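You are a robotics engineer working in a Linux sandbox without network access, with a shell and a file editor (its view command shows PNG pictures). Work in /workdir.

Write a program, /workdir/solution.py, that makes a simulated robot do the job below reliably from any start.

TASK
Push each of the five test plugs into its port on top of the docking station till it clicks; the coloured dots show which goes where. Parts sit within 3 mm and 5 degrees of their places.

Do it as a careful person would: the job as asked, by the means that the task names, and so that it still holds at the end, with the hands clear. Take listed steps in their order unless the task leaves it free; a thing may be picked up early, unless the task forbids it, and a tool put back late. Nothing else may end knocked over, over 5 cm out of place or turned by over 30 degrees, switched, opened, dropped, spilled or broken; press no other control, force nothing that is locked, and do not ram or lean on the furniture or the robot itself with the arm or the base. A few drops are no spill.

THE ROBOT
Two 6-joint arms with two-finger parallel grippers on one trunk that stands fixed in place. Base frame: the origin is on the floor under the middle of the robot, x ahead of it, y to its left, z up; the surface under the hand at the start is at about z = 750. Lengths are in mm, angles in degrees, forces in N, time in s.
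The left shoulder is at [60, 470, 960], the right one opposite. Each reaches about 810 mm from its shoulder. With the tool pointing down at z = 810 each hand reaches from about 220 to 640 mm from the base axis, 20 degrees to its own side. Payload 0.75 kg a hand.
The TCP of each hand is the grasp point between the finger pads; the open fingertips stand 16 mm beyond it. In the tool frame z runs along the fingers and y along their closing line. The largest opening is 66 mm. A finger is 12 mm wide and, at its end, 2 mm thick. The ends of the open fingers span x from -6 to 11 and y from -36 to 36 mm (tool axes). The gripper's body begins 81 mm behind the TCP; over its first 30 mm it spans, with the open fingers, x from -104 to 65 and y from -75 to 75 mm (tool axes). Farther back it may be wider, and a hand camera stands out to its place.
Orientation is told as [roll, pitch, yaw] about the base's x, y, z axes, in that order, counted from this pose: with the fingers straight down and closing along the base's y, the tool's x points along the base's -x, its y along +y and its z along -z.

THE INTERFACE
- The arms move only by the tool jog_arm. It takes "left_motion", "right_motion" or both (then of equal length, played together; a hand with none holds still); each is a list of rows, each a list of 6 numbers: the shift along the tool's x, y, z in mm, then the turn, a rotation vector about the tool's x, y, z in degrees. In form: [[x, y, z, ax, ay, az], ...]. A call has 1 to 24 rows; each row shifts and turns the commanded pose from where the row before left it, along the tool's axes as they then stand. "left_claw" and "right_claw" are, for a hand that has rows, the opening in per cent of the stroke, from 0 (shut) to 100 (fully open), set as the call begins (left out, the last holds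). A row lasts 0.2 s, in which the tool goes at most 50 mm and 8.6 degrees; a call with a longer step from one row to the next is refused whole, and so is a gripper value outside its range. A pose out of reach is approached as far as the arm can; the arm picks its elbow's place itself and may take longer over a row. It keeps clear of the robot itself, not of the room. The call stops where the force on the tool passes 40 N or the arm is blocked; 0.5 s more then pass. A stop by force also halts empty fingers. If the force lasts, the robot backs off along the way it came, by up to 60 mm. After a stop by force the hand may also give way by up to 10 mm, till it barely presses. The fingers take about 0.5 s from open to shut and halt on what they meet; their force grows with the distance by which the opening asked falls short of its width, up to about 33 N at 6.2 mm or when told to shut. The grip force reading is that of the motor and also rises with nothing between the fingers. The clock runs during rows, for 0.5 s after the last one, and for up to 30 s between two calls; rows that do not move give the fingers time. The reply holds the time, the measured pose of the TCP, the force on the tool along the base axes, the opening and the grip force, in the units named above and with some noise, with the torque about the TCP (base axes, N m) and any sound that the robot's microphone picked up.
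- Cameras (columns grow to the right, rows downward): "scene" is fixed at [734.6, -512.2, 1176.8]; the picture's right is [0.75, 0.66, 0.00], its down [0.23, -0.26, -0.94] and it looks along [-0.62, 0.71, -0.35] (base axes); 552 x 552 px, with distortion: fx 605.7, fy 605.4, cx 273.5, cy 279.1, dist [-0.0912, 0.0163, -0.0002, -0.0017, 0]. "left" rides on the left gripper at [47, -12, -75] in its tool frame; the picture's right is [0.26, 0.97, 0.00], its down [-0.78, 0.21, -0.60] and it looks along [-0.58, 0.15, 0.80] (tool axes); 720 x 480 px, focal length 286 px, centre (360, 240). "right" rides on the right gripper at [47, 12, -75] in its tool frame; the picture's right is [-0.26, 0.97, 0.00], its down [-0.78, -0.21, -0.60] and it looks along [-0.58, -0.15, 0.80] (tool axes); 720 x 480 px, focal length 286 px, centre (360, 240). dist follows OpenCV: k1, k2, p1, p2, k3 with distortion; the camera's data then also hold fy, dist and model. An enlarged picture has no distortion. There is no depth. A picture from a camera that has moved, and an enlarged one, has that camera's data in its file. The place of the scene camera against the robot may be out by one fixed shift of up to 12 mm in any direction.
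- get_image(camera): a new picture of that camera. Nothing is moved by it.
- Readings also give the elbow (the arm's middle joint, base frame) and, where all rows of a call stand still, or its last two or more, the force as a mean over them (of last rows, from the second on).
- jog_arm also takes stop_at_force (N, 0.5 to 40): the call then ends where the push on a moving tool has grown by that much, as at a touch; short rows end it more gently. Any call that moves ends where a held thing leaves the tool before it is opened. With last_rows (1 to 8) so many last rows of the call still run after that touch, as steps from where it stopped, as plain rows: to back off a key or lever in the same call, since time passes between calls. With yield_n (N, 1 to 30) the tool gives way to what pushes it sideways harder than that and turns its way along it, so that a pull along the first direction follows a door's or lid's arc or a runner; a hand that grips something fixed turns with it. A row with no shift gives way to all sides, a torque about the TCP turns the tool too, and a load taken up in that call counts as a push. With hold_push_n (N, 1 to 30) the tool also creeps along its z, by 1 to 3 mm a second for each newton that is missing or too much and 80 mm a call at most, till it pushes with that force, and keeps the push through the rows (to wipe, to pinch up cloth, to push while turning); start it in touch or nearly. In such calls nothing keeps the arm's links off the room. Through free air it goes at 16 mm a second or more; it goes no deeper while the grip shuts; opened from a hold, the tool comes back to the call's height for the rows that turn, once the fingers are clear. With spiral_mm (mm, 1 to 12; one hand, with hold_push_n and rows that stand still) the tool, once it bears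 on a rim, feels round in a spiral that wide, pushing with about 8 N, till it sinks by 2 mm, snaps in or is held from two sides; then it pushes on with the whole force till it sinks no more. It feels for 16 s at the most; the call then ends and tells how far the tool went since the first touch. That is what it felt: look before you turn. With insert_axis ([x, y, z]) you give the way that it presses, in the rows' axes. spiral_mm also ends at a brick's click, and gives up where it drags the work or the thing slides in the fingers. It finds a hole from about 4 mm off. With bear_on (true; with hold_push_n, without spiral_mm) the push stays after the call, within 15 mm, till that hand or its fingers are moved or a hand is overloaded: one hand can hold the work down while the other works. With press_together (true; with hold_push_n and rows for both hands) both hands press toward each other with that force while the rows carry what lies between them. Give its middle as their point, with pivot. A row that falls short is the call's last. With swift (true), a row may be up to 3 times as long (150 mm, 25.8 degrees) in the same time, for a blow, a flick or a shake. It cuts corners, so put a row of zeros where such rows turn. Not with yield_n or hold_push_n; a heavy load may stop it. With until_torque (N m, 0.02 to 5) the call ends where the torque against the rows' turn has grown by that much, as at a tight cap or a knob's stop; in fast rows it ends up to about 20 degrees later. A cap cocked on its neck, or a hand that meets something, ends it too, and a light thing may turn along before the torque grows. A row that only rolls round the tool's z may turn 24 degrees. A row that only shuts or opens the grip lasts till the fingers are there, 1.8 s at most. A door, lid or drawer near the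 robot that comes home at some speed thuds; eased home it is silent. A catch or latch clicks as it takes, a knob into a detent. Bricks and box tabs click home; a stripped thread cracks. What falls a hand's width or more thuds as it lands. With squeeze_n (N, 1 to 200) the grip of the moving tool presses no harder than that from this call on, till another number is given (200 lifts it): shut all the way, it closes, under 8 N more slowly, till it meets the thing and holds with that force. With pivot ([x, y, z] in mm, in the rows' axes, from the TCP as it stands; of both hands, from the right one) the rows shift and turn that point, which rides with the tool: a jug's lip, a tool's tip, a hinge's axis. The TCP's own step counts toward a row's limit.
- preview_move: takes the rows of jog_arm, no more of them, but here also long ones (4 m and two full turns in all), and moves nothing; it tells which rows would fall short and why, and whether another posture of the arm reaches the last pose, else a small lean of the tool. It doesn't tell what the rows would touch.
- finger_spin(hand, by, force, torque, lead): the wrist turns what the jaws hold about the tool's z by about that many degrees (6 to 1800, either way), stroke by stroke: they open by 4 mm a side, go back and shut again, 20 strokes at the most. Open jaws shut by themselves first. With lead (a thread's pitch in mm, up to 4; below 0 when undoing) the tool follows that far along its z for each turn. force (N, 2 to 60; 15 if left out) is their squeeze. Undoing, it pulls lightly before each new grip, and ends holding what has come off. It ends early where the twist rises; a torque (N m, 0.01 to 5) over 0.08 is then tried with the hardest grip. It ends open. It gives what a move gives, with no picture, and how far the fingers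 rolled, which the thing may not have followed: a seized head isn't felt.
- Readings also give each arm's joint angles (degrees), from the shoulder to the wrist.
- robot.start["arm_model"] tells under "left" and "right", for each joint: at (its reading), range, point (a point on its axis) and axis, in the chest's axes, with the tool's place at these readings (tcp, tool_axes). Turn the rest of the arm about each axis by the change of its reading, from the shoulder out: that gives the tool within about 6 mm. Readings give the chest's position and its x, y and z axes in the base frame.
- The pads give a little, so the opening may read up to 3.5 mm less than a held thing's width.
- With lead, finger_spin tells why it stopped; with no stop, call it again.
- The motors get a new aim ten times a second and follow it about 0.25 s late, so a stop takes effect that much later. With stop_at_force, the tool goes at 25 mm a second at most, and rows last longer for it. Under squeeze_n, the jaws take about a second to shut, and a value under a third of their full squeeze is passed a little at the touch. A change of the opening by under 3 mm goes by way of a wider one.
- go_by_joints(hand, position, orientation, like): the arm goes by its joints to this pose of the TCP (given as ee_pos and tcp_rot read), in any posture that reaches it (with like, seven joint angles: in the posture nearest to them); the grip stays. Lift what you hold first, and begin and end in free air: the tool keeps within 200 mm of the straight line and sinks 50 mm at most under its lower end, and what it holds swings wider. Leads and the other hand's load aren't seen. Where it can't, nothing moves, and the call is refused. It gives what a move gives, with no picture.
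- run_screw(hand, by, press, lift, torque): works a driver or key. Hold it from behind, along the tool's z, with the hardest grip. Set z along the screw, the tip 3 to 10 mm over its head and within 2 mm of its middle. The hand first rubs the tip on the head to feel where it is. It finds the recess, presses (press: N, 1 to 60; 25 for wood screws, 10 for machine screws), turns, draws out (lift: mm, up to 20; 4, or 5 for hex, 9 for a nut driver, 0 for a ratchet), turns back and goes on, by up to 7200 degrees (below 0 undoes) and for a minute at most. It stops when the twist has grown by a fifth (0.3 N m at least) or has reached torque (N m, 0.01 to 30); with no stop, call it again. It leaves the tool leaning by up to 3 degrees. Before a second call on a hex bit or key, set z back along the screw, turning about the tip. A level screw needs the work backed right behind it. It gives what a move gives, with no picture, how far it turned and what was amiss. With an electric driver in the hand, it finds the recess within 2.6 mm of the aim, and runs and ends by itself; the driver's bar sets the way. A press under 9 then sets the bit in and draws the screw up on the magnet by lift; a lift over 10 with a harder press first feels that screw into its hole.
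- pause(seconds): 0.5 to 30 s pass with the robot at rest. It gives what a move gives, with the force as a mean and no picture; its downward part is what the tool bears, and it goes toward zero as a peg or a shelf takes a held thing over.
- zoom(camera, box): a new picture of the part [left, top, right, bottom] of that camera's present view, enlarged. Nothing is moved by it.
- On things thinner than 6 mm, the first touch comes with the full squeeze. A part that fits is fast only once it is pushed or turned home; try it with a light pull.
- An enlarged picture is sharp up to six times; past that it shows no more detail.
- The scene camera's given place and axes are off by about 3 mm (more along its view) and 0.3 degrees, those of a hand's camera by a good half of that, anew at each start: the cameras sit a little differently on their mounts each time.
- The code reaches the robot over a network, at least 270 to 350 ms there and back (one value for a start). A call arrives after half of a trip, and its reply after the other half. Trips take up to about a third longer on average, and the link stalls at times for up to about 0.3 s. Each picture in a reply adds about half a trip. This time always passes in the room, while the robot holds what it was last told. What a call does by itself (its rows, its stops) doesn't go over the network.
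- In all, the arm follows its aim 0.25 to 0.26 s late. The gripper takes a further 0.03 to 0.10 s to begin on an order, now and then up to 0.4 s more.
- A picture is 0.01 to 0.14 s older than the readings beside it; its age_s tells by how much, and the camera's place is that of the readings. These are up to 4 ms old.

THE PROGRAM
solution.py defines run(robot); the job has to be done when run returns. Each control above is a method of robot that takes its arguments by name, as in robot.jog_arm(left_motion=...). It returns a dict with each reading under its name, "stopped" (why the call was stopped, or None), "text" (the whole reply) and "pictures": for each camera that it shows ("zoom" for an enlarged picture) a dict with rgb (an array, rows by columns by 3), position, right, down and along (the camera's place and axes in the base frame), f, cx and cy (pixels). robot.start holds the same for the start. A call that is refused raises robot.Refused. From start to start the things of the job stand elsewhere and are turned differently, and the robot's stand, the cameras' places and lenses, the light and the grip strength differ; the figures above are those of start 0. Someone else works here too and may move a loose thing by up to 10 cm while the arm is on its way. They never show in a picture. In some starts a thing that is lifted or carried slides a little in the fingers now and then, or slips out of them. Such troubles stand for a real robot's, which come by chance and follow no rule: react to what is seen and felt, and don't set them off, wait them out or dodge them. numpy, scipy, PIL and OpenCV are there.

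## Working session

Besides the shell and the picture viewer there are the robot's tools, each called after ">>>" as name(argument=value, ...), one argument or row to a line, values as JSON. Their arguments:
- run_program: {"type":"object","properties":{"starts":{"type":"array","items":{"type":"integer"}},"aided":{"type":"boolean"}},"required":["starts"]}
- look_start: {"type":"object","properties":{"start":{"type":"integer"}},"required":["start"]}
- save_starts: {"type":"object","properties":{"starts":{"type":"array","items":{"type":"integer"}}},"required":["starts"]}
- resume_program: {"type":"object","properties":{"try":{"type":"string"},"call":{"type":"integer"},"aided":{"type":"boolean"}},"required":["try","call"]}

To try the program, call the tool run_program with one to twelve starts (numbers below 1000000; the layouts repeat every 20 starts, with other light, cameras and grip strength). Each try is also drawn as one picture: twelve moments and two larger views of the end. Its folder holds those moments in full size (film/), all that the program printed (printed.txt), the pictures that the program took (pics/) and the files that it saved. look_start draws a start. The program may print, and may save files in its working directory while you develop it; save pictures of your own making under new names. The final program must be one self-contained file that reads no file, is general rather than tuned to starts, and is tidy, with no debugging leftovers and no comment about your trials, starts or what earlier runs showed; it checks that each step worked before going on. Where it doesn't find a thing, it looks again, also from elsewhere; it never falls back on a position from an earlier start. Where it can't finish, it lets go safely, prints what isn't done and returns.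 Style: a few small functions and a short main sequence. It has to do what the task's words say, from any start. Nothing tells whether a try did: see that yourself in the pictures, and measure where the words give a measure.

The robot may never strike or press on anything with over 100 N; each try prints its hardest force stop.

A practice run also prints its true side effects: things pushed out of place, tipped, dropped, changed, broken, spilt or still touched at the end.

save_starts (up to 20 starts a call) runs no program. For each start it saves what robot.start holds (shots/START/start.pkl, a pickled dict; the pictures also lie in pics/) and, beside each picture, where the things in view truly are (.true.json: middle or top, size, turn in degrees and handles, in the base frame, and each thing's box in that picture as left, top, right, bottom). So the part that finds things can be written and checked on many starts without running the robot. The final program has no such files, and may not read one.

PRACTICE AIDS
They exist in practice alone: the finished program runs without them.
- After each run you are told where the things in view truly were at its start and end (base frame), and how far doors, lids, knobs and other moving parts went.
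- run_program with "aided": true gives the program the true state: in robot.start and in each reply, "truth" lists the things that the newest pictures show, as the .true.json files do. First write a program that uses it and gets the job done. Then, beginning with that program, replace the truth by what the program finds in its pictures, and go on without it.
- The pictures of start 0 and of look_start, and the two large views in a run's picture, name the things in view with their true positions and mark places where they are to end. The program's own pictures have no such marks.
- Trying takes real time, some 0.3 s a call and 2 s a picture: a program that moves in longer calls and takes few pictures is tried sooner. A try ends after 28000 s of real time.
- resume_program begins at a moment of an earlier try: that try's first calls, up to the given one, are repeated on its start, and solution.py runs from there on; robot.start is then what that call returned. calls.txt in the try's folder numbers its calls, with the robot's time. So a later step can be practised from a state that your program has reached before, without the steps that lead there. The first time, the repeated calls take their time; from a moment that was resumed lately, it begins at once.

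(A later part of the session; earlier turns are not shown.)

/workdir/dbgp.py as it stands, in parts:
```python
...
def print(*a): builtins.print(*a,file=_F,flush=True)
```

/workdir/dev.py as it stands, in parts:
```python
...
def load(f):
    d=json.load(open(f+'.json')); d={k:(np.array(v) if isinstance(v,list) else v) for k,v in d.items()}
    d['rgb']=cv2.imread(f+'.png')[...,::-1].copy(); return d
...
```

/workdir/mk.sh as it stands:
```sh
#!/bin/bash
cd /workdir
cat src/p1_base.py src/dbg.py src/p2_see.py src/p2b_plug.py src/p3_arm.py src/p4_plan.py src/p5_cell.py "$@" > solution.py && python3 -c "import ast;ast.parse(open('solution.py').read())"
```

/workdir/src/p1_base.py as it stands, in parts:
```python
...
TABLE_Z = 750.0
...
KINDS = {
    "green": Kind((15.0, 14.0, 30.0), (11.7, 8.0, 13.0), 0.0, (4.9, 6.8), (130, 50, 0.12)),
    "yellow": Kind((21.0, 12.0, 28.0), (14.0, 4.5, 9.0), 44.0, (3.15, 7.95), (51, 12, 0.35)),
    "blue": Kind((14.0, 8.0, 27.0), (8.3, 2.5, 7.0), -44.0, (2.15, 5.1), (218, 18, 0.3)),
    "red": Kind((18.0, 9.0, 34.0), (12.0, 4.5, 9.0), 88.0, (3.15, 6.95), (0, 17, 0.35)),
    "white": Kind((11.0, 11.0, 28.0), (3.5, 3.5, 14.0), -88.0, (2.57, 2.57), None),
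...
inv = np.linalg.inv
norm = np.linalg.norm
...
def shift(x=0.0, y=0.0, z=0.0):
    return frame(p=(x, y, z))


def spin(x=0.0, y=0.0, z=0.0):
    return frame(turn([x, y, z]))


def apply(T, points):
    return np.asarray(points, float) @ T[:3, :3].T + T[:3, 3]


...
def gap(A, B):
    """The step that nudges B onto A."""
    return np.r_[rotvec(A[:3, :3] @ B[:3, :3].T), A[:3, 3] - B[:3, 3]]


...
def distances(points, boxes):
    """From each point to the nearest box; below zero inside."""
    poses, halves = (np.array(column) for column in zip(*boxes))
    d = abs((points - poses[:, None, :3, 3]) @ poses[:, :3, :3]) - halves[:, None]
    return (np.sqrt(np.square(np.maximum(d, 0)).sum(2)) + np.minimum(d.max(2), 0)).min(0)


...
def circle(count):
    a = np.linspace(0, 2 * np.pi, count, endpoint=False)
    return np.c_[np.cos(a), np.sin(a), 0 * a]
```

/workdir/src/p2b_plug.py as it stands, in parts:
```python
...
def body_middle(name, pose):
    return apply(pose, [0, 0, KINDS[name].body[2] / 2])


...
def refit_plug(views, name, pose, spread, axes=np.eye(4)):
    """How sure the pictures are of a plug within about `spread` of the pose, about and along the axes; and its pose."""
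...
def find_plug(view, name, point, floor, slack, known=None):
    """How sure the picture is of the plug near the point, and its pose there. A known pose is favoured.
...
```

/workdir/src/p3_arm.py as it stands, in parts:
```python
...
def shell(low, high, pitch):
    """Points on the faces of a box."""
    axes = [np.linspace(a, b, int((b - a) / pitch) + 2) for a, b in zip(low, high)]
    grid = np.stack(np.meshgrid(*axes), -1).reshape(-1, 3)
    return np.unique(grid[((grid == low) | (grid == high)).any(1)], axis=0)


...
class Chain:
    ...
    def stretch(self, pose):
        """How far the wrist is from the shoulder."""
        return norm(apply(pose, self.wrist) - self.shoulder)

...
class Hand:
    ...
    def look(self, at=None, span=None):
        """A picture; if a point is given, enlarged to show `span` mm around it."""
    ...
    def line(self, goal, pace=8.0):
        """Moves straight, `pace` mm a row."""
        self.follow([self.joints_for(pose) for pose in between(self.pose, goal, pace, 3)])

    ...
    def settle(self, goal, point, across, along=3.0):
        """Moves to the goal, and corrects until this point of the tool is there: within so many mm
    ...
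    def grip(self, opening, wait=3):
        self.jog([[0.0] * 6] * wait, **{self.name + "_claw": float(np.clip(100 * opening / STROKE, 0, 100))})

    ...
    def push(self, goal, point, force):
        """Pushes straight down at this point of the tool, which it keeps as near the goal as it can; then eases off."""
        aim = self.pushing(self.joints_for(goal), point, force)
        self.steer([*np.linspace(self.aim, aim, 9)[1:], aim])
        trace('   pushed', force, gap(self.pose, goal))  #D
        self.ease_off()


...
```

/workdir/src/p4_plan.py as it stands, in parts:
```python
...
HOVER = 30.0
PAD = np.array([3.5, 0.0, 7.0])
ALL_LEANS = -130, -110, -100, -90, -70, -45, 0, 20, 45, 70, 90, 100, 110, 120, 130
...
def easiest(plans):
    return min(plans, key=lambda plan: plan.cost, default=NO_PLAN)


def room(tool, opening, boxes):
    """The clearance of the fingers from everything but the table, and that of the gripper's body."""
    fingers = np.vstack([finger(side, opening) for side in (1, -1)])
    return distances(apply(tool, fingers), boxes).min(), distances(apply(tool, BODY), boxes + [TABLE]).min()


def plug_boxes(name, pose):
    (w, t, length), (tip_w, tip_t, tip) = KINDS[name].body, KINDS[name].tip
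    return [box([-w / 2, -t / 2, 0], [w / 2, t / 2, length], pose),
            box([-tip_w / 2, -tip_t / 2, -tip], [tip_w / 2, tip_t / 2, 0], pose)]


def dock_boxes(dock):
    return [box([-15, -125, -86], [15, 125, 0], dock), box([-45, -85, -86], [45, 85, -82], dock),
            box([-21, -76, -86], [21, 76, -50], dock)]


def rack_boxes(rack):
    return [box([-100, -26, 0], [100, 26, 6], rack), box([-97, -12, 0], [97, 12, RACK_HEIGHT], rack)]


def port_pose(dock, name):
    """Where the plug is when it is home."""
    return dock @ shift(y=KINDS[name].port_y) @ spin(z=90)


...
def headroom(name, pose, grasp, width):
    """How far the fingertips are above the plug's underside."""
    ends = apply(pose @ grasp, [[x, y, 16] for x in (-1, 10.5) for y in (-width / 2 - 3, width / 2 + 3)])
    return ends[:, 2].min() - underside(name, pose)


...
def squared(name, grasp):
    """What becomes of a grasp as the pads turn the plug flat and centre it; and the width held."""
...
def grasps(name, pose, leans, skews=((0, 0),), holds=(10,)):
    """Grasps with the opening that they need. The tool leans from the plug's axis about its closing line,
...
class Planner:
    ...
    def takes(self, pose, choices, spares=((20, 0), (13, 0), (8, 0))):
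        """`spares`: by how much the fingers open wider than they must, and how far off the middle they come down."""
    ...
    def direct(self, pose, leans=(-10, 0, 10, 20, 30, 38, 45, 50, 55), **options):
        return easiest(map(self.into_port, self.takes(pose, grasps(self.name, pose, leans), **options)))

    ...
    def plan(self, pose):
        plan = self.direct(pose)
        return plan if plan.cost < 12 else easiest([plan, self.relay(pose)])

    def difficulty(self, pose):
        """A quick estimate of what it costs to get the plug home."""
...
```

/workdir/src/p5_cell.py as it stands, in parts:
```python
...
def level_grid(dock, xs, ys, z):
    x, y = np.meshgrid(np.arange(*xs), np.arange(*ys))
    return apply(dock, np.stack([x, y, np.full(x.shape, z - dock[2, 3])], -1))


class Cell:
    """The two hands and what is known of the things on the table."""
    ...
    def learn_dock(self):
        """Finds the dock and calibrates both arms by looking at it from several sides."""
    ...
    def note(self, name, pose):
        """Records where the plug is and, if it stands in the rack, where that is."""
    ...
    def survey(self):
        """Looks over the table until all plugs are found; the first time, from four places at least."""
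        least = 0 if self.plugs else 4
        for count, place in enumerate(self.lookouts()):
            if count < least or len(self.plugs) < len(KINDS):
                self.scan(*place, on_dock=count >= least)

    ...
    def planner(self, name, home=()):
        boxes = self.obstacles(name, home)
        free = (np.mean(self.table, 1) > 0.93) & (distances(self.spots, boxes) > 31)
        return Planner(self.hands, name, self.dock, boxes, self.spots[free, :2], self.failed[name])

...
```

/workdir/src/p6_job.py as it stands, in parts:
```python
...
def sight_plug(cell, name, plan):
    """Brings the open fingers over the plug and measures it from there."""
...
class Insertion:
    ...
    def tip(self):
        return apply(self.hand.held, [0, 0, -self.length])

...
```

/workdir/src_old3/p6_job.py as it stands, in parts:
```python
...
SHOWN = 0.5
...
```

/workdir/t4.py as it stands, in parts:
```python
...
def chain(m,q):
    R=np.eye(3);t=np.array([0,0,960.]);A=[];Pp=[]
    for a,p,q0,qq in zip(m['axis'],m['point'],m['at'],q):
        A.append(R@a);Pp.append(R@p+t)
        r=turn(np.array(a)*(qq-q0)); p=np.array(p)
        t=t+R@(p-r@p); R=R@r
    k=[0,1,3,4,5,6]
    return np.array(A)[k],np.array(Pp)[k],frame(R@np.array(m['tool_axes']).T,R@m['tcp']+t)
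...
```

View /workdir/v/m.jpg

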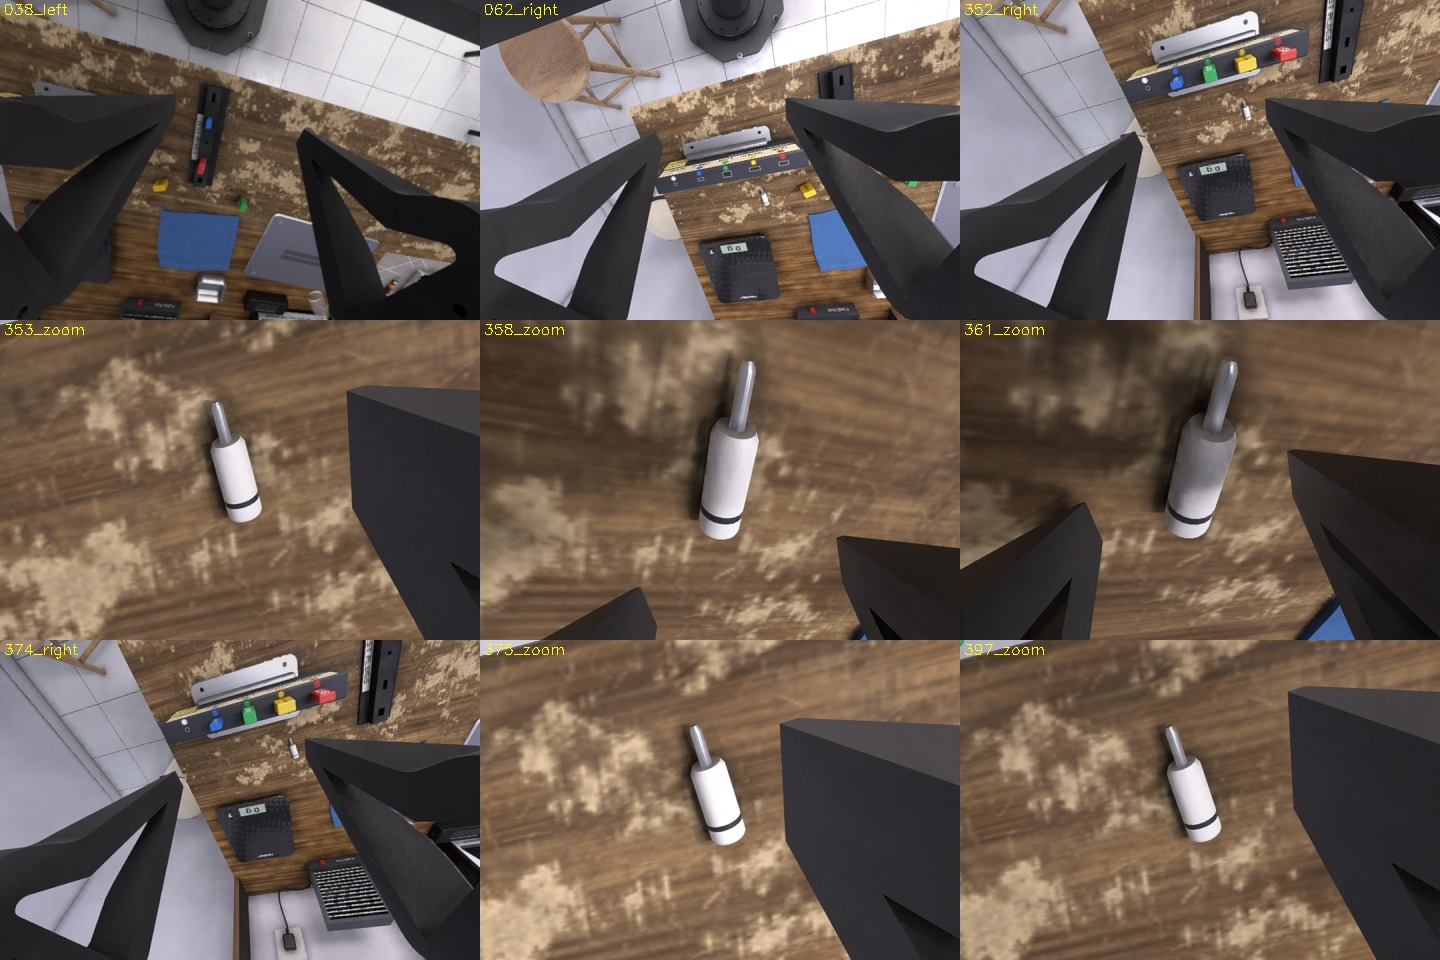

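```bash
cd /workdir && grep -l "Planner" t*.py; cat dev.py; nproc; f=$(grep -l "Planner\|planner" t*.py | sort -V | tail -1); echo $f; cat $f; ls shots
```

```text
t8.py
import numpy as np, cv2, json, pickle
from scipy.spatial.transform import Rotation as Rot
from scipy.optimize import least_squares
np.set_printoptions(precision=2,suppress=True,linewidth=160)
def load(f):
    d=json.load(open(f+'.json')); d={k:(np.array(v) if isinstance(v,list) else v) for k,v in d.items()}
    d['rgb']=cv2.imread(f+'.png')[...,::-1].copy(); return d
def camR(p):
    R=np.array([p['right'],p['down'],p['along']]).T; u,_,v=np.linalg.svd(R); return u@v
def proj(p,X,R=None,t=None):
    R=camR(p) if R is None else R; t=p['position'] if t is None else t
    c=(np.asarray(X,float)-t)@R
    return np.stack([c[...,0]/c[...,2]*p['f']+p['cx'],c[...,1]/c[...,2]*p['f']+p['cy']],-1)
def back(p,uv,z,R=None,t=None):
    R=camR(p) if R is None else R; t=p['position'] if t is None else t
    uv=np.asarray(uv,float)
    d=np.stack([(uv[...,0]-p['cx'])/p['f'],(uv[...,1]-p['cy'])/p['f'],np.ones(uv.shape[:-1])],-1)@R.T
    return t+d*((z-t[2])/d[...,2])[...,None]
2
t8.py
import pickle,json,time,sys
exec(''.join(open(f'src/{p}.py').read() for p in ('p1_base','p2_see','p2b_plug','p3_arm','p4_plan')))
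np.set_printoptions(precision=0, suppress=True, linewidth=200)
def true_pose(t,s):
    name=t['name'].split()[0]; k=KINDS[name]
    R=turn([0,0,t['yaw']])@turn([t['tilt'],0,0])
    if name=='yellow' and s==3: R=turn([150,-15.4,0])@R
    if name=='yellow' and s==12: R=turn([-65.2,-73.3,-67.9])@R
    return name,frame(R,t['centre'])@shift(z=-(k.body[2]-k.tip[2])/2)
class Rb: pass
def layout(s):
    r=Rb(); r.start=pickle.load(open(f'shots/{s}/start.pkl','rb'))
    th=json.load(open(f'shots/{s}/pics/000_scene.true.json'))['things']
    plugs=dict(true_pose(t,s) for t in th if t['name'].endswith('plug'))
    d=[t for t in th if 'dock' in t['name']][0]; dock=shift(*d['centre'][:2],836)
    k=[t for t in th if 'rack' in t['name']][0]; rack=shift(*k['centre'][:2],750)@spin(z=k['yaw'])
    return r,plugs,dock,rack
def tell(n,p):
    if p.hand is None or p.cost==np.inf: return 'NONE'
    sq,w=squared(n,p.grasp); g=gap(p.grasp,sq)
    return '%s %.0f w%.0f+%.0f %sc%.1f'%(p.hand.name[0],np.degrees(np.arctan2(-p.grasp[2,0],-p.grasp[2,2])),w,p.opening-w,'skew%.0f,%.0f '%(norm(g[:3]),norm(g[3:])) if norm(g)>1 else '',p.cost)
if __name__=='__main__':
  for s in [int(a) for a in sys.argv[1:]] or range(20):
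    r,plugs,dock,rack=layout(s); hands=[Hand(r,'left'),Hand(r,'right')]; out=[]; t0=time.time()
    import functools
    def planner(n,done=()):
        boxes=[PLATFORM]+dock_boxes(dock)+rack_boxes(rack)+[b for m,p in plugs.items() if m!=n for b in plug_boxes(m,port_pose(dock,m) if m in done else p)]
        sp=apply(dock,[[x,y,-86] for x in range(-100,111,30) for y in range(-70,400,35)]); sp=sp[distances(sp,boxes)>42][:,:2]
        return Planner(hands,n,dock,boxes,sp,[])
    diff=functools.cache(lambda n,done: planner(n,done).difficulty(plugs[n]))
    order=min(itertools.permutations(KINDS),key=lambda o:sum(diff(n,frozenset(o[:i])) for i,n in enumerate(o))); out.append('%.0fs'%(time.time()-t0))
    for n in order:
        P=planner(n); p=P.plan(plugs[n])
        t=n[0].upper()+': '+tell(n,p)
        if p.cost<np.inf and p.target[2,3]<800: t+=' %s -> '%p.target[:3,3]+tell(n,P.direct(p.target))
        out.append(t)
        plugs[n]=port_pose(dock,n)
    print(s,*out,'%.0fs'%(time.time()-t0),sep=' | ',flush=True)
0
1
10
11
12
13
14
15
16
17
18
19
2
3
4
5
6
7
8
9
```

```bash
cd /workdir && python3 - <<'EOF'
import json,glob
for s in range(20):
    T={}
    for f in glob.glob(f'shots/{s}/**/*.true.json',recursive=True):
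        d=json.load(open(f))
        for t in (d if isinstance(d,list) else d.get('things',d.get('truth'))): T[t['name']]=t
    dock=[t for n,t in T.items() if 'dock' in n]
    d=dock[0]['centre'] if dock else [0,0,0]
    print(s,d[:2],' '.join('%s(%d,%d %s)'%(n[0] if 'rack' not in n else 'R',t['centre'][0]-d[0],t['centre'][1]-d[1],'L' if t.get('tilt',0)>45 else '') for n,t in sorted(T.items()) if n.split()[0] in('white','green','yellow') or 'rack' in n))
print({n:(t['centre'][0]-d[0],t['centre'][1]-d[1],t.get('size')) for n,t in T.items()})
EOF
```

```text
0 [360.0, -145.0] g(121,234 ) R(21,172 ) w(-29,337 L) y(-119,179 )
1 [360.0, -145.0] g(101,104 ) R(7,200 ) w(106,33 L) y(-116,201 )
2 [460.0, -145.0] g(-69,265 ) R(-8,186 ) w(97,319 L) y(29,257 )
3 [360.0, -145.0] g(52,281 ) R(40,177 ) w(-99,129 L) y(9,219 L)
4 [360.0, -45.0] g(38,239 ) R(7,200 ) w(-25,273 L) y(-108,138 )
5 [360.0, -45.0] g(70,337 ) R(4,188 ) w(21,316 L) y(-13,243 )
6 [410.0, -195.0] g(36,174 ) R(-15,236 ) w(118,70 L) y(86,119 )
7 [410.0, -95.0] g(-18,162 ) R(-3,223 ) w(-121,59 L) y(-16,278 )
8 [410.0, -95.0] g(-70,273 ) R(49,215 ) w(-86,90 L) y(114,271 )
9 [360.0, -145.0] g(-86,117 ) R(43,185 ) w(-56,251 L) y(95,261 )
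10 [360.0, -145.0] g(-58,108 ) R(48,183 ) w(121,236 L) y(74,246 )
11 [460.0, -95.0] g(-21,275 ) R(34,181 ) w(73,295 L) y(-114,187 )
12 [410.0, -195.0] g(66,303 ) R(29,218 ) w(-126,66 L) y(-80,250 L)
13 [410.0, -145.0] g(-102,115 ) R(12,196 ) w(-61,285 L) y(10,277 )
14 [360.0, -145.0] g(107,270 ) R(-14,189 ) w(126,219 L) y(-54,266 )
15 [360.0, -195.0] g(-77,146 ) R(7,200 ) w(117,200 L) y(1,162 )
16 [460.0, -95.0] g(104,305 ) R(-10,205 ) w(105,52 L) y(97,136 )
17 [360.0, -145.0] g(-87,257 ) R(7,200 ) w(111,27 L) y(89,57 )
18 [360.0, -95.0] g(75,102 ) R(11,217 ) w(55,122 L) y(89,297 )
19 [360.0, -95.0] g(-101,291 ) R(7,200 ) w(97,264 L) y(73,148 )
{'red usb test plug': (47.0, 200.0, [18.0, 9.0, 43.0]), 'yellow video test plug': (73.0, 148.0, [21.0, 12.0, 37.0]), 'green network test plug': (-101.0, 291.0, [15.0, 14.0, 43.0]), 'blue charging test plug': (-33.0, 200.0, [14.0, 8.0, 34.0]), 'white audio test plug': (97.0, 264.0, [11.0, 11.0, 42.0]), 'docking station': (0.0, 0.0, [250.0, 30.0, 78.0]), 'test plug rack': (7.0, 200.0, [200.0, 52.0, 22.0]), 'kitchen scale tare button': (224.0, -95.0, None), 'microfibre cloth': (253.0, 233.0, None), 'kitchen scale': (310.0, -40.0, [170.0, 220.0, 18.0])}
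```

```bash
cd /workdir && cat > pl.py <<'EOF'
import pickle,json,time,sys,os
SRC=os.environ.get('SRC','src')
exec(''.join(l for p in ('p1_base','p2_see','p2b_plug','p3_arm','p4_plan','p5_cell') for l in open(f'{SRC}/{p}.py') if not l.rstrip().endswith('#D')))
np.set_printoptions(precision=0, suppress=True, linewidth=200)
class Rb: pass
R0=Rb(); R0.start=pickle.load(open('shots/0/start.pkl','rb'))
def tell(n,p):
    if p.hand is None or p.cost==np.inf: return 'NONE'
    sq,w=squared(n,p.grasp); g=gap(p.grasp,sq)
    return '%s %.0f w%.0f+%.0f %sc%.1f'%(p.hand.name[0],np.degrees(np.arctan2(-p.grasp[2,0],-p.grasp[2,2])),w,p.opening-w,'skew%.0f,%.0f '%(norm(g[:3]),norm(g[3:])) if norm(g)>1 else '',p.cost)
def cell_for(dx,dy,rack=(7,200,0),seated=('green','yellow','blue','red')):
    c=Cell(R0); c.dock=shift(dx,dy,836); c.rack=shift(dx+rack[0],dy+rack[1],750)@spin(z=rack[2])
    for n in seated: c.plugs[n]=port_pose(c.dock,n); c.seated[n]=True
    c.spots=level_grid(c.dock,(-105,150,27),(-80,400,32),TABLE_Z).reshape(-1,3)
    rings=c.spots[:,None]+np.vstack([circle(20)*r for r in (12,28,45)])-c.dock[:3,3]
    x,y=rings[...,0],rings[...,1]
    c.table=(x>-130)&(y>-150)&~((x>165)&(y>150))&~((x>170)&(y<70))&(distances(rings.reshape(-1,3)+c.dock[:3,3],dock_boxes(c.dock)+rack_boxes(c.rack)).reshape(x.shape)>0)
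    return c
def lie(name,x,y,yaw,edge=False):
    (w,t,l),tip=KINDS[name].body,KINDS[name].tip[2]
    return shift(x,y,750+(w if edge else t)/2)@spin(z=yaw)@spin(y=90)@spin(z=0 if edge else 90)@shift(z=(tip-l)/2)
def stand(name,x,y,yaw): return shift(x,y,750+KINDS[name].tip[2])@spin(z=yaw)
EOF
cat > t70.py <<'EOF'
exec(open('pl.py').read())
for seated in (('green','yellow','blue','red'),()):
  c=cell_for(460,-95,(-10,205,2),seated)
  for x,y,yaw in (565,-43,7),(562,-28,11):
    pose=lie('white',x,y,yaw); c.plugs['white']=pose; t0=time.time()
    P=c.planner('white'); p=P.plan(pose)
    print(len(seated),x,y,tell('white',p),p.target is not None and p.target[:3,3],'%.1fs'%(time.time()-t0), P.difficulty(pose))
    if p.hand: 
        tool=pose@p.grasp; print(np.round(tool,2).tolist(), room(tool,p.opening,P.boxes), p.hand.chain.stretch(tool), apply(p.grasp,PAD), headroom('white',pose,p.grasp,11))
EOF
python3 t70.py
```

```text
4 565 -43 r 110 w11+31 skew25,5 c47.3 [ 382. -168.  756.] 2.5s 30.120047807107007
[[-0.81, -0.53, 0.27, 571.17], [-0.42, 0.83, 0.37, -50.64], [-0.42, 0.19, -0.89, 770.49], [0.0, 0.0, 0.0, 1.0]] (np.float64(32.38477603218348), np.float64(4.384245838123434)) 573.7285546498399 [-7.  7. 11.] 0.28652284249881177
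4 562 -28 NONE False 1.4s 30.120047807107007
0 565 -43 r 110 w11+31 skew25,5 c47.3 [ 382. -168.  756.] 1.9s 30.120047807107007
[[-0.81, -0.53, 0.27, 571.17], [-0.42, 0.83, 0.37, -50.64], [-0.42, 0.19, -0.89, 770.49], [0.0, 0.0, 0.0, 1.0]] (np.float64(32.38477603218348), np.float64(4.384245838123434)) 573.7285546498399 [-7.  7. 11.] 0.28652284249881177
0 562 -28 NONE False 1.3s 30.120047807107007
```

```bash
cd /workdir && cat > t71.py <<'EOF'
exec(open('pl.py').read())
name,moved,N=sys.argv[1],int(sys.argv[2]),int(sys.argv[3]); rng=np.random.default_rng(1); res=[]; T0=time.time()
def cases(name,moved,N):
  rng=np.random.default_rng(1); k=0
  while k<N:
    dx,dy=rng.choice([360,360,360,410,410,460]),rng.choice([-45,-95,-95,-145,-145,-195])
    rack=(rng.uniform(-15,50),rng.uniform(172,236),rng.uniform(-10,10))
    c=cell_for(dx,dy,rack,[n for n in KINDS if n!=name])
    x,y,yaw=rng.uniform(-128,128),rng.uniform(20,340),rng.uniform(0,360)
    if distances(np.array([[dx+x,dy+y,752.]]),dock_boxes(c.dock))[0]<35: continue
    if moved:
        a,r=rng.uniform(0,6.283),rng.uniform(50,100); x+=r*np.cos(a); y+=r*np.sin(a)
        if x<-125: continue
    pose=lie(name,dx+x,dy+y,yaw) if name=='white' or (len(sys.argv)>4 and sys.argv[4]=='L') else stand(name,dx+x,dy+y,yaw)
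    pts=np.vstack([apply(b[0],shell(-b[1],b[1],4)) for b in plug_boxes(name,pose)])
    if distances(pts,dock_boxes(c.dock)+rack_boxes(c.rack)).min()<2: continue
    k+=1; c.plugs[name]=pose
    yield c,pose,(dx,dy,round(x),round(y),round(yaw),*np.round(rack).astype(int).tolist())
for c,pose,desc in cases(name,moved,N):
    t0=time.time(); P=c.planner(name); p=P.plan(pose)
    relay=p.cost<np.inf and p.target[2,3]<800
    skew=p.cost<np.inf and norm(gap(p.grasp,squared(name,p.grasp)[0]))>1
    res.append((p.cost,relay,skew,p.target[0,3]-c.dock[0,3] if relay else np.nan))
    if p.cost>30: print([int(v) for v in desc],tell(name,p),'%.1fs'%(time.time()-t0),flush=True)
r=np.array(res,float)
print(name,'moved',moved,'none',np.isinf(r[:,0]).sum(),'>30',(r[:,0]>30).sum(),'>20',(r[:,0]>20).sum(),'relay',r[:,1].sum(),'skew',r[:,2].sum(),'of',N,'edge<-60',(r[:,3]<-60).sum(),'edge<-35',(r[:,3]<-35).sum(),'%.0fs'%(time.time()-T0))
EOF
export OMP_NUM_THREADS=1; (python3 t71.py white 0 200 > o1.txt &  python3 t71.py white 1 200 > o2.txt; wait); cat o1.txt; tail -40 o2.txt
```

```text
Still running in the background as job /tmp/bash_jobs.1000/416a1f6c6a1d (pid 7545).
```

```bash
cd /workdir; cat o1.txt; echo; tail -60 o2.txt
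```

```text
[410, -95, -35, 163, 132, 23, 226, 5] NONE 13.5s
[460, -95, 121, 74, 221, 20, 198, -3] r -45 w11+23 skew0,4 c36.6 1.5s
[410, -95, 108, 319, 212, 22, 230, 7] NONE 10.4s
[410, -95, 61, 128, 0, 17, 214, 2] NONE 8.6s
[460, -95, 69, 156, 343, 33, 225, -5] NONE 7.2s
[360, -95, 120, 152, 171, 39, 208, -8] NONE 11.7s

[460, -145, 158, 163, 273, 22, 186, -4] NONE 0.7s
[460, -95, 187, 8, 312, 0, 179, 1] r -41 w42+20 skew0,8 c57.4 4.0s
[360, -95, 46, 119, 319, 36, 211, -6] NONE 12.6s
[460, -95, 119, 278, 58, -13, 204, 0] NONE 7.1s
[410, -95, 2, 322, 169, 4, 226, -5] NONE 10.1s
[460, -95, 170, 73, 272, 41, 180, -7] NONE 1.0s
[460, -45, 86, 6, 64, -2, 198, -2] NONE 2.1s
[460, -95, 63, 106, 183, 5, 183, 1] l 90 w11+32 skew25,2 c31.4 5.3s
[460, -95, 164, 95, 116, 13, 198, -8] NONE 0.8s
[410, -95, -76, 364, 310, -10, 222, 10] NONE 10.7s
```

```bash
cd /workdir && kill -- -$(cat /tmp/bash_jobs.1000/416a1f6c6a1d/pid); cat o1.txt o2.txt > none0.txt; cat > t72.py <<'EOF'
exec(open('pl.py').read())
import ast
for l in open('none0.txt'):
    if not l.startswith('['): continue
    dx,dy,x,y,yaw,*rack=ast.literal_eval(l[:l.index(']')+1])
    c=cell_for(dx,dy,rack); pose=lie('white',dx+x,dy+y,yaw); c.plugs['white']=pose
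    P=c.planner('white')
    skews=[(90, 0), *itertools.product((0, 25, -25), (0, 12, -12, 22, -22))]
    plain=list(P.takes(pose, grasps('white', pose, ALL_LEANS)))
    tricky=list(P.takes(pose, grasps('white', pose, ALL_LEANS, skews, (10, 20)),((20, 0), (9, 0), (20, 8), (20, -8))))
    good=[(tuple((s-[dx,dy]).round().astype(int).tolist()),sum(P.direct(lie('white',*s,yw),(50,),spares=((20,0),)).cost<np.inf for yw in range(0,360,15))) for s in P.spots]
    print(l[:l.index(']')+1],'plain',len(plain),tell('white',easiest(plain)),'tricky',len(tricky),tell('white',easiest(tricky)),'spots',len(P.spots),[g for g in good if g[1]],flush=True)
EOF
python3 t72.py
```

```text
[410, -95, -35, 163, 132, 23, 226, 5] plain 1 l -70 w11+20 c2.2 tricky 98 l -70 w11+22 skew0,2 c0.0 spots 51 [((-78, -80), np.int64(2)), ((84, -80), np.int64(3)), ((111, -80), np.int64(4)), ((84, -48), np.int64(2)), ((111, -48), np.int64(2)), ((84, -16), np.int64(2)), ((111, -16), np.int64(2)), ((84, 16), np.int64(1)), ((111, 16), np.int64(2)), ((84, 48), np.int64(1)), ((111, 48), np.int64(1)), ((138, 48), np.int64(2)), ((111, 80), np.int64(1)), ((138, 80), np.int64(1))]
[460, -95, 121, 74, 221, 20, 198, -3] plain 0 NONE tricky 1 r -45 w11+23 skew0,4 c20.1 spots 53 [((-78, -80), np.int64(5)), ((84, -80), np.int64(2)), ((111, -80), np.int64(2)), ((84, -48), np.int64(1)), ((111, -48), np.int64(1)), ((84, -16), np.int64(1)), ((111, -16), np.int64(1)), ((-78, 80), np.int64(2)), ((-78, 112), np.int64(1)), ((-78, 144), np.int64(1))]
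[410, -95, 108, 319, 212, 22, 230, 7] plain 9 l -90 w11+20 c0.0 tricky 295 l -110 w42+20 c0.0 spots 52 [((-78, -80), np.int64(2)), ((84, -80), np.int64(3)), ((111, -80), np.int64(4)), ((84, -48), np.int64(2)), ((111, -48), np.int64(2)), ((84, -16), np.int64(2)), ((111, -16), np.int64(2)), ((84, 16), np.int64(1)), ((111, 16), np.int64(2)), ((84, 48), np.int64(1)), ((111, 48), np.int64(1)), ((138, 48), np.int64(2)), ((111, 80), np.int64(1)), ((138, 80), np.int64(1))]
[410, -95, 61, 128, 0, 17, 214, 2] plain 0 NONE tricky 39 l -90 w11+32 skew25,5 c1.1 spots 51 [((-78, -80), np.int64(2)), ((84, -80), np.int64(3)), ((111, -80), np.int64(4)), ((84, -48), np.int64(2)), ((111, -48), np.int64(2)), ((84, -16), np.int64(2)), ((111, -16), np.int64(2)), ((84, 16), np.int64(1)), ((111, 16), np.int64(2)), ((84, 48), np.int64(1)), ((111, 48), np.int64(1)), ((138, 48), np.int64(2)), ((111, 80), np.int64(1)), ((138, 80), np.int64(1))]
[460, -95, 69, 156, 343, 33, 225, -5] plain 0 NONE tricky 50 l 110 w11+31 skew25,2 c1.2 spots 51 [((-78, -80), np.int64(5)), ((84, -80), np.int64(2)), ((111, -80), np.int64(2)), ((84, -48), np.int64(1)), ((111, -48), np.int64(1)), ((84, -16), np.int64(1)), ((111, -16), np.int64(1)), ((-78, 80), np.int64(2)), ((-78, 112), np.int64(1)), ((-78, 144), np.int64(1)), ((-51, 144), np.int64(3)), ((-78, 176), np.int64(2))]
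[360, -95, 120, 152, 171, 39, 208, -8] plain 4 l -70 w11+8 c7.3 tricky 61 l -110 w42+20 c1.4 spots 52 [((-78, -80), np.int64(1)), ((84, -80), np.int64(5)), ((111, -80), np.int64(5)), ((84, -48), np.int64(3)), ((111, -48), np.int64(4)), ((84, -16), np.int64(3)), ((111, -16), np.int64(3)), ((84, 16), np.int64(3)), ((111, 16), np.int64(3)), ((84, 48), np.int64(2)), ((111, 48), np.int64(2)), ((138, 48), np.int64(3)), ((84, 80), np.int64(2)), ((111, 80), np.int64(2)), ((138, 80), np.int64(2)), ((84, 112), np.int64(1)), ((111, 112), np.int64(1)), ((138, 112), np.int64(2))]
[460, -145, 158, 163, 273, 22, 186, -4] plain 0 NONE tricky 0 NONE spots 53 [((-78, -80), np.int64(5)), ((84, -80), np.int64(2)), ((111, -80), np.int64(3)), ((84, -48), np.int64(1)), ((111, -48), np.int64(2)), ((84, -16), np.int64(1)), ((111, -16), np.int64(1)), ((84, 16), np.int64(1)), ((111, 16), np.int64(1)), ((111, 48), np.int64(1)), ((138, 48), np.int64(1)), ((-78, 80), np.int64(3)), ((138, 80), np.int64(1)), ((-78, 112), np.int64(2)), ((-78, 272), np.int64(4)), ((-51, 272), np.int64(2)), ((-24, 272), np.int64(1)), ((-78, 304), np.int64(1))]
[460, -95, 187, 8, 312, 0, 179, 1] plain 0 NONE tricky 4 r -46 w42+20 skew0,8 c22.8 spots 56 [((-78, -80), np.int64(5)), ((84, -80), np.int64(2)), ((111, -80), np.int64(2)), ((84, -48), np.int64(1)), ((111, -48), np.int64(1)), ((84, -16), np.int64(1)), ((111, -16), np.int64(1)), ((-78, 80), np.int64(2)), ((-78, 112), np.int64(1)), ((-78, 240), np.int64(1))]
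[360, -95, 46, 119, 319, 36, 211, -6] plain 0 NONE tricky 37 l -160 w42+20 c1.8 spots 54 [((-78, -80), np.int64(1)), ((84, -80), np.int64(5)), ((111, -80), np.int64(5)), ((84, -48), np.int64(3)), ((111, -48), np.int64(4)), ((84, -16), np.int64(3)), ((111, -16), np.int64(3)), ((84, 16), np.int64(3)), ((111, 16), np.int64(3)), ((84, 48), np.int64(2)), ((111, 48), np.int64(2)), ((138, 48), np.int64(3)), ((84, 80), np.int64(2)), ((111, 80), np.int64(2)), ((138, 80), np.int64(2)), ((84, 112), np.int64(1)), ((111, 112), np.int64(1)), ((138, 112), np.int64(2)), ((84, 144), np.int64(1)), ((111, 144), np.int64(1)), ((138, 144), np.int64(1))]
[460, -95, 119, 278, 58, -13, 204, 0] plain 0 NONE tricky 145 l -110 w11+32 skew25,1 c0.0 spots 55 [((-78, -80), np.int64(5)), ((84, -80), np.int64(2)), ((111, -80), np.int64(2)), ((84, -48), np.int64(1)), ((111, -48), np.int64(1)), ((84, -16), np.int64(1)), ((111, -16), np.int64(1)), ((-78, 80), np.int64(2)), ((-78, 112), np.int64(1))]
[410, -95, 2, 322, 169, 4, 226, -5] plain 11 l -110 w11+20 c0.0 tricky 300 l -110 w42+20 c0.0 spots 50 [((-78, -80), np.int64(2)), ((84, -80), np.int64(3)), ((111, -80), np.int64(4)), ((84, -48), np.int64(2)), ((111, -48), np.int64(2)), ((84, -16), np.int64(2)), ((111, -16), np.int64(2)), ((84, 16), np.int64(1)), ((111, 16), np.int64(2)), ((84, 48), np.int64(1)), ((111, 48), np.int64(1)), ((138, 48), np.int64(2)), ((111, 80), np.int64(1)), ((138, 80), np.int64(1))]
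[460, -95, 170, 73, 272, 41, 180, -7] plain 0 NONE tricky 0 NONE spots 55 [((-78, -80), np.int64(5)), ((84, -80), np.int64(2)), ((111, -80), np.int64(2)), ((84, -48), np.int64(1)), ((111, -48), np.int64(1)), ((84, -16), np.int64(1)), ((111, -16), np.int64(1)), ((-78, 80), np.int64(2)), ((-78, 112), np.int64(1)), ((-78, 240), np.int64(1))]
[460, -45, 86, 6, 64, -2, 198, -2] plain 0 NONE tricky 0 NONE spots 53 [((-78, -80), np.int64(5)), ((84, -80), np.int64(2)), ((111, -80), np.int64(2)), ((111, -48), np.int64(1)), ((-78, 80), np.int64(4)), ((84, 80), np.int64(1)), ((111, 80), np.int64(1)), ((-78, 112), np.int64(6)), ((84, 112), np.int64(2)), ((111, 112), np.int64(1)), ((138, 112), np.int64(2)), ((138, 144), np.int64(3)), ((-78, 272), np.int64(14)), ((-51, 272), np.int64(16)), ((-24, 272), np.int64(14)), ((3, 272), np.int64(12)), ((30, 272), np.int64(10)), ((57, 272), np.int64(8)), ((84, 272), np.int64(6)), ((111, 272), np.int64(6)), ((-78, 304), np.int64(14)), ((-51, 304), np.int64(17)), ((-24, 304), np.int64(16)), ((3, 304), np.int64(13)), ((30, 304), np.int64(9)), ((57, 304), np.int64(8)), ((84, 304), np.int64(8)), ((111, 304), np.int64(7)), ((-78, 336), np.int64(16)), ((-51, 336), np.int64(18)), ((-24, 336), np.int64(18)), ((3, 336), np.int64(13)), ((30, 336), np.int64(11)), ((57, 336), np.int64(12)), ((84, 336), np.int64(10)), ((111, 336), np.int64(8)), ((-78, 368), np.int64(15)), ((-51, 368), np.int64(16)), ((-24, 368), np.int64(15)), ((3, 368), np.int64(12)), ((30, 368), np.int64(11)), ((57, 368), np.int64(10)), ((84, 368), np.int64(9)), ((111, 368), np.int64(9))]
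[460, -95, 63, 106, 183, 5, 183, 1] plain 0 NONE tricky 1 l 90 w11+32 skew25,2 c10.4 spots 54 [((-78, -80), np.int64(5)), ((84, -80), np.int64(2)), ((111, -80), np.int64(2)), ((84, -48), np.int64(1)), ((111, -48), np.int64(1)), ((84, -16), np.int64(1)), ((111, -16), np.int64(1)), ((-78, 80), np.int64(2)), ((-78, 112), np.int64(1))]
[460, -95, 164, 95, 116, 13, 198, -8] plain 0 NONE tricky 0 NONE spots 54 [((-78, -80), np.int64(5)), ((84, -80), np.int64(2)), ((111, -80), np.int64(2)), ((84, -48), np.int64(1)), ((111, -48), np.int64(1)), ((84, -16), np.int64(1)), ((111, -16), np.int64(1)), ((-78, 80), np.int64(2)), ((-78, 112), np.int64(1)), ((-78, 144), np.int64(1))]
[410, -95, -76, 364, 310, -10, 222, 10] plain 5 l 70 w11+20 c0.0 tricky 268 l -110 w11+23 skew0,3 c0.0 spots 53 [((-78, -80), np.int64(2)), ((84, -80), np.int64(3)), ((111, -80), np.int64(4)), ((84, -48), np.int64(2)), ((111, -48), np.int64(2)), ((84, -16), np.int64(2)), ((111, -16), np.int64(2)), ((84, 16), np.int64(1)), ((111, 16), np.int64(2)), ((84, 48), np.int64(1)), ((111, 48), np.int64(1)), ((138, 48), np.int64(2)), ((111, 80), np.int64(1)), ((138, 80), np.int64(1))]
```

```bash
cd /workdir && rm -rf src_old4 && cp -r src src_old4 && tail -22 src/p6_job.py && cat > src/e_square.py <<'EOF'

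def run(robot):
    _T['truth'] = robot.start.get('truth')
    cell = Cell(robot)
    cell.learn_dock(); cell.survey()
    name = 'white'
    def truth():
        return [(t['centre'], t['yaw']) for t in _T['truth'] if t['name'].startswith(name)]
    for tilt_, across, hold in [(0, 40, 14), (30, 40, 14), (40, 40, 14), (-30, 40, 14), (-45, 40, 14), (0, 50, 14), (30, 50, 14), (-40, 50, 14), (30, 60, 14), (0, 60, 14), (30, 40, 18), (30, 50, 18), (-30, 45, 18), (0, 45, 18)]:
        try:
            pose = cell.plugs[name]
            P = cell.planner(name)
            plan = easiest(P.takes(pose, grasps(name, pose, (90 - tilt_, -90 - tilt_), ((across, 0), (-across, 0)), (hold,)), ((16, 0),)))
            if plan.hand is None:
                print(tilt_, across, 'no plan'); continue
            hand = plan.hand
            pose = sight_plug(cell, name, plan)
            hand.settle(shift(z=22) @ pose @ plan.grasp, PAD, 2)
            hand.line(shift(z=7) @ pose @ plan.grasp, pace=5)
            share, closer = refit_plug([cell.look(hand, body_middle(name, pose), 70)], name, pose, (0.3, 0.3, 4, 3, 3, 1.5))
            pose = closer if share > SHOWN else pose
            hand.settle(shift(z=6) @ pose @ plan.grasp, PAD, 2, 3)
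            hand.push(shift(z=-1) @ pose @ plan.grasp, PAD, 2)
            grasp = inv(pose) @ hand.pose
            before = truth()
            hand.grip(16); hand.grip(0, 4)
            w = hand.width
            held = inv(squared(name, grasp)[0])
            v = cell.look(hand, body_middle(name, pose), 70)
            share, seen = refit_plug([v], name, hand.pose @ held, (0.4, 0.8, 4, 4, 1, 4), hand.pose)
            hand.grip(w + 5, 5); hand.grip(plan.opening)
            hand.line(shift(z=HOVER) @ hand.pose, pace=5)
            score, now = find_plug(cell.look(hand, body_middle(name, pose), 80), name, body_middle(name, pose), TABLE_Z, 20, seen)
            print(tilt_, across, hold, hand.name[0], 'width', w, 'held %.2f' % share, np.round(gap(inv(hand.pose) @ shift(z=HOVER) @ seen, held)[3:]), 'turned %.0f' % np.degrees(np.arccos(min(now[:3, 2] @ pose[:3, 2], 1))), 'moved %.0f' % norm(body_middle(name, now) - body_middle(name, pose)), '%.2f' % score)
            cell.note(name, now)
        except Failed as e:
            print(tilt_, across, 'failed', e)
EOF
./mk.sh src/p6_job.py src/e_square.py
```

```text
    for name in cell.best_order():
        plug_in(cell, name)
        if name in cell.seated and not cell.seated[name]:
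            press_down(cell, name)
    amiss = inspect(cell)
    for name in amiss:
        press_down(cell, name)
    return [name for name in KINDS if name in amiss or name not in cell.seated]


def run(robot):
    cell, left = Cell(robot), list(KINDS)
    _T['truth'] = robot.start.get('truth')  #D
    for _ in range(ROUNDS):
        with cell.attempt("The job"):
            left = work_round(cell)
        if not left:
            break
    for hand in cell.hands:
        with cell.attempt("Clearing the hands"):
            hand.park()
    print("Not seen to be home: " + ", ".join(left) if left else "All five plugs clicked home.")
```

>>> run_program(
  starts=[5],
  aided=true,
)

```text
start 5: the program ran to its end; ended at 654 s after 289 calls; force stops 0; side effects: none; picture: runs/029_start5/film.png
truly, at the start (base frame, mm): red usb test plug middle [404.0, 142.0, 784.0], turned -1.0 degrees; yellow video test plug middle [347.0, 198.0, 768.0], turned -152.0 degrees; green network test plug middle [430.0, 292.0, 771.0], turned -30.0 degrees; blue charging test plug middle [324.0, 144.0, 783.0], turned -1.0 degrees; white audio test plug middle [381.0, 271.0, 755.0], turned 166.0 degrees; docking station middle [360.0, -45.0, 797.0], turned -90.0 degrees; test plug rack middle [364.0, 143.0, 761.0], turned -1.0 degrees; kitchen scale tare button middle [584.0, -140.0, 769.0], slid to -0.0 (shut 0.0, open 2.0); kitchen scale middle [670.0, -85.0, 759.0], turned -90.0 degrees; microfibre cloth middle [613.0, 188.0, 753.0]
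truly, at the end (base frame, mm): red usb test plug middle [404.0, 142.0, 784.0], turned -1.0 degrees; yellow video test plug middle [347.0, 198.0, 768.0], turned -152.0 degrees; green network test plug middle [449.0, 323.0, 757.0], turned -30.0 degrees; white audio test plug middle [383.0, 298.0, 755.0], turned -34.0 degrees; test plug rack middle [364.0, 143.0, 761.0], turned -1.0 degrees; microfibre cloth middle [613.0, 188.0, 753.0]; laptop bottom cover middle [610.0, 493.0, 752.0], turned -95.0 degrees; docking station middle [360.0, -45.0, 797.0], turned -90.0 degrees; steel screw dish middle [750.0, 250.0, 765.0], turned -90.0 degrees; cables drawer middle [444.0, 60.0, 497.0], slid to 0.0 (shut 0.0, open 380.0); mains adapter middle [788.0, 420.0, 765.0], turned -93.0 degrees
truly, parts that move: kitchen scale tare button slides from 0 (shut) to 2 (open) mm: -0 at the start, -0 to -0 on the way, -0 at the end; cables drawer slides from 0 (shut) to 380 (open) mm: 0 at the start, 0 to 0 on the way, 0 at the end
0 40 14 l width 9.7 held 0.91 [ 4. -1. -1.] turned 39 moved 3 1.26
30 40 14 l width 9.4 held 0.29 [-2. -1.  2.] turned 56 moved 15 1.05
40 40 14 l width 9.9 held 0.56 [-4. -1. -1.] turned 44 moved 12 1.11
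-30 40 14 l width 9.7 held 0.76 [-4.  1.  3.] turned 40 moved 7 1.29
-45 40 14 l width 9.6 held 0.33 [-2. -1.  6.] turned 40 moved 3 1.26
0 50 14 l width 9.7 held 0.27 [8. 3. 1.] turned 46 moved 13 0.68
30 50 14 l width 9.5 held 0.22 [-1. -1.  6.] turned 48 moved 8 0.96
-40 50 no plan
30 60 14 l width 9.5 held 0.19 [-5.  0. -8.] turned 60 moved 6 1.05
0 60 14 l width 26.8 held 0.31 [-4. -2.  5.] turned 1 moved 3 1.05
30 40 18 l width 9.7 held 0.72 [-3. -0. -3.] turned 41 moved 8 1.12
30 50 18 l width 9.8 held 0.19 [5. 1. 2.] turned 51 moved 5 1.01
-30 45 18 l width 9.6 held 0.31 [-0. -1.  5.] turned 45 moved 11 1.13
0 45 18 l width 9.9 held 0.16 [ 1. -3.  3.] turned 56 moved 13 1.10
```

```bash
cd /workdir && grep -n "heard\|stopped" runs/029_start5/dbg.txt | head; python3 - <<'EOF'
import pickle,glob,numpy as np
last=None
for f in sorted(glob.glob('runs/029_start5/view*.pkl')):
    d=pickle.load(open(f,'rb'))
    g=[(t['centre'],t['tilt']) for t in d['truth'] or [] if t['name'].startswith('green')]
    p=d.get('plugs') or {}
    if g and g!=last: print(f[-11:],d['t'],d['tag'],g,'tool',d['tool'][:3,3].round(),d['tool'][:3,2].round(2),d['width'],'believed',p['green'][:3,3].round() if 'green' in p else None); last=g
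EOF
```

```text
view000.pkl 2.8  [([430.0, 292.0, 771.0], 0)] tool [ 330.  400. 1018.] [-0.01  0.   -1.  ] 65.9 believed None
view031.pkl 221.8 near white [([449.0, 323.0, 757.0], 90)] tool [381. 279. 766.] [-0.61 -0.22 -0.76] 9.9 believed [437. 292. 761.]
```

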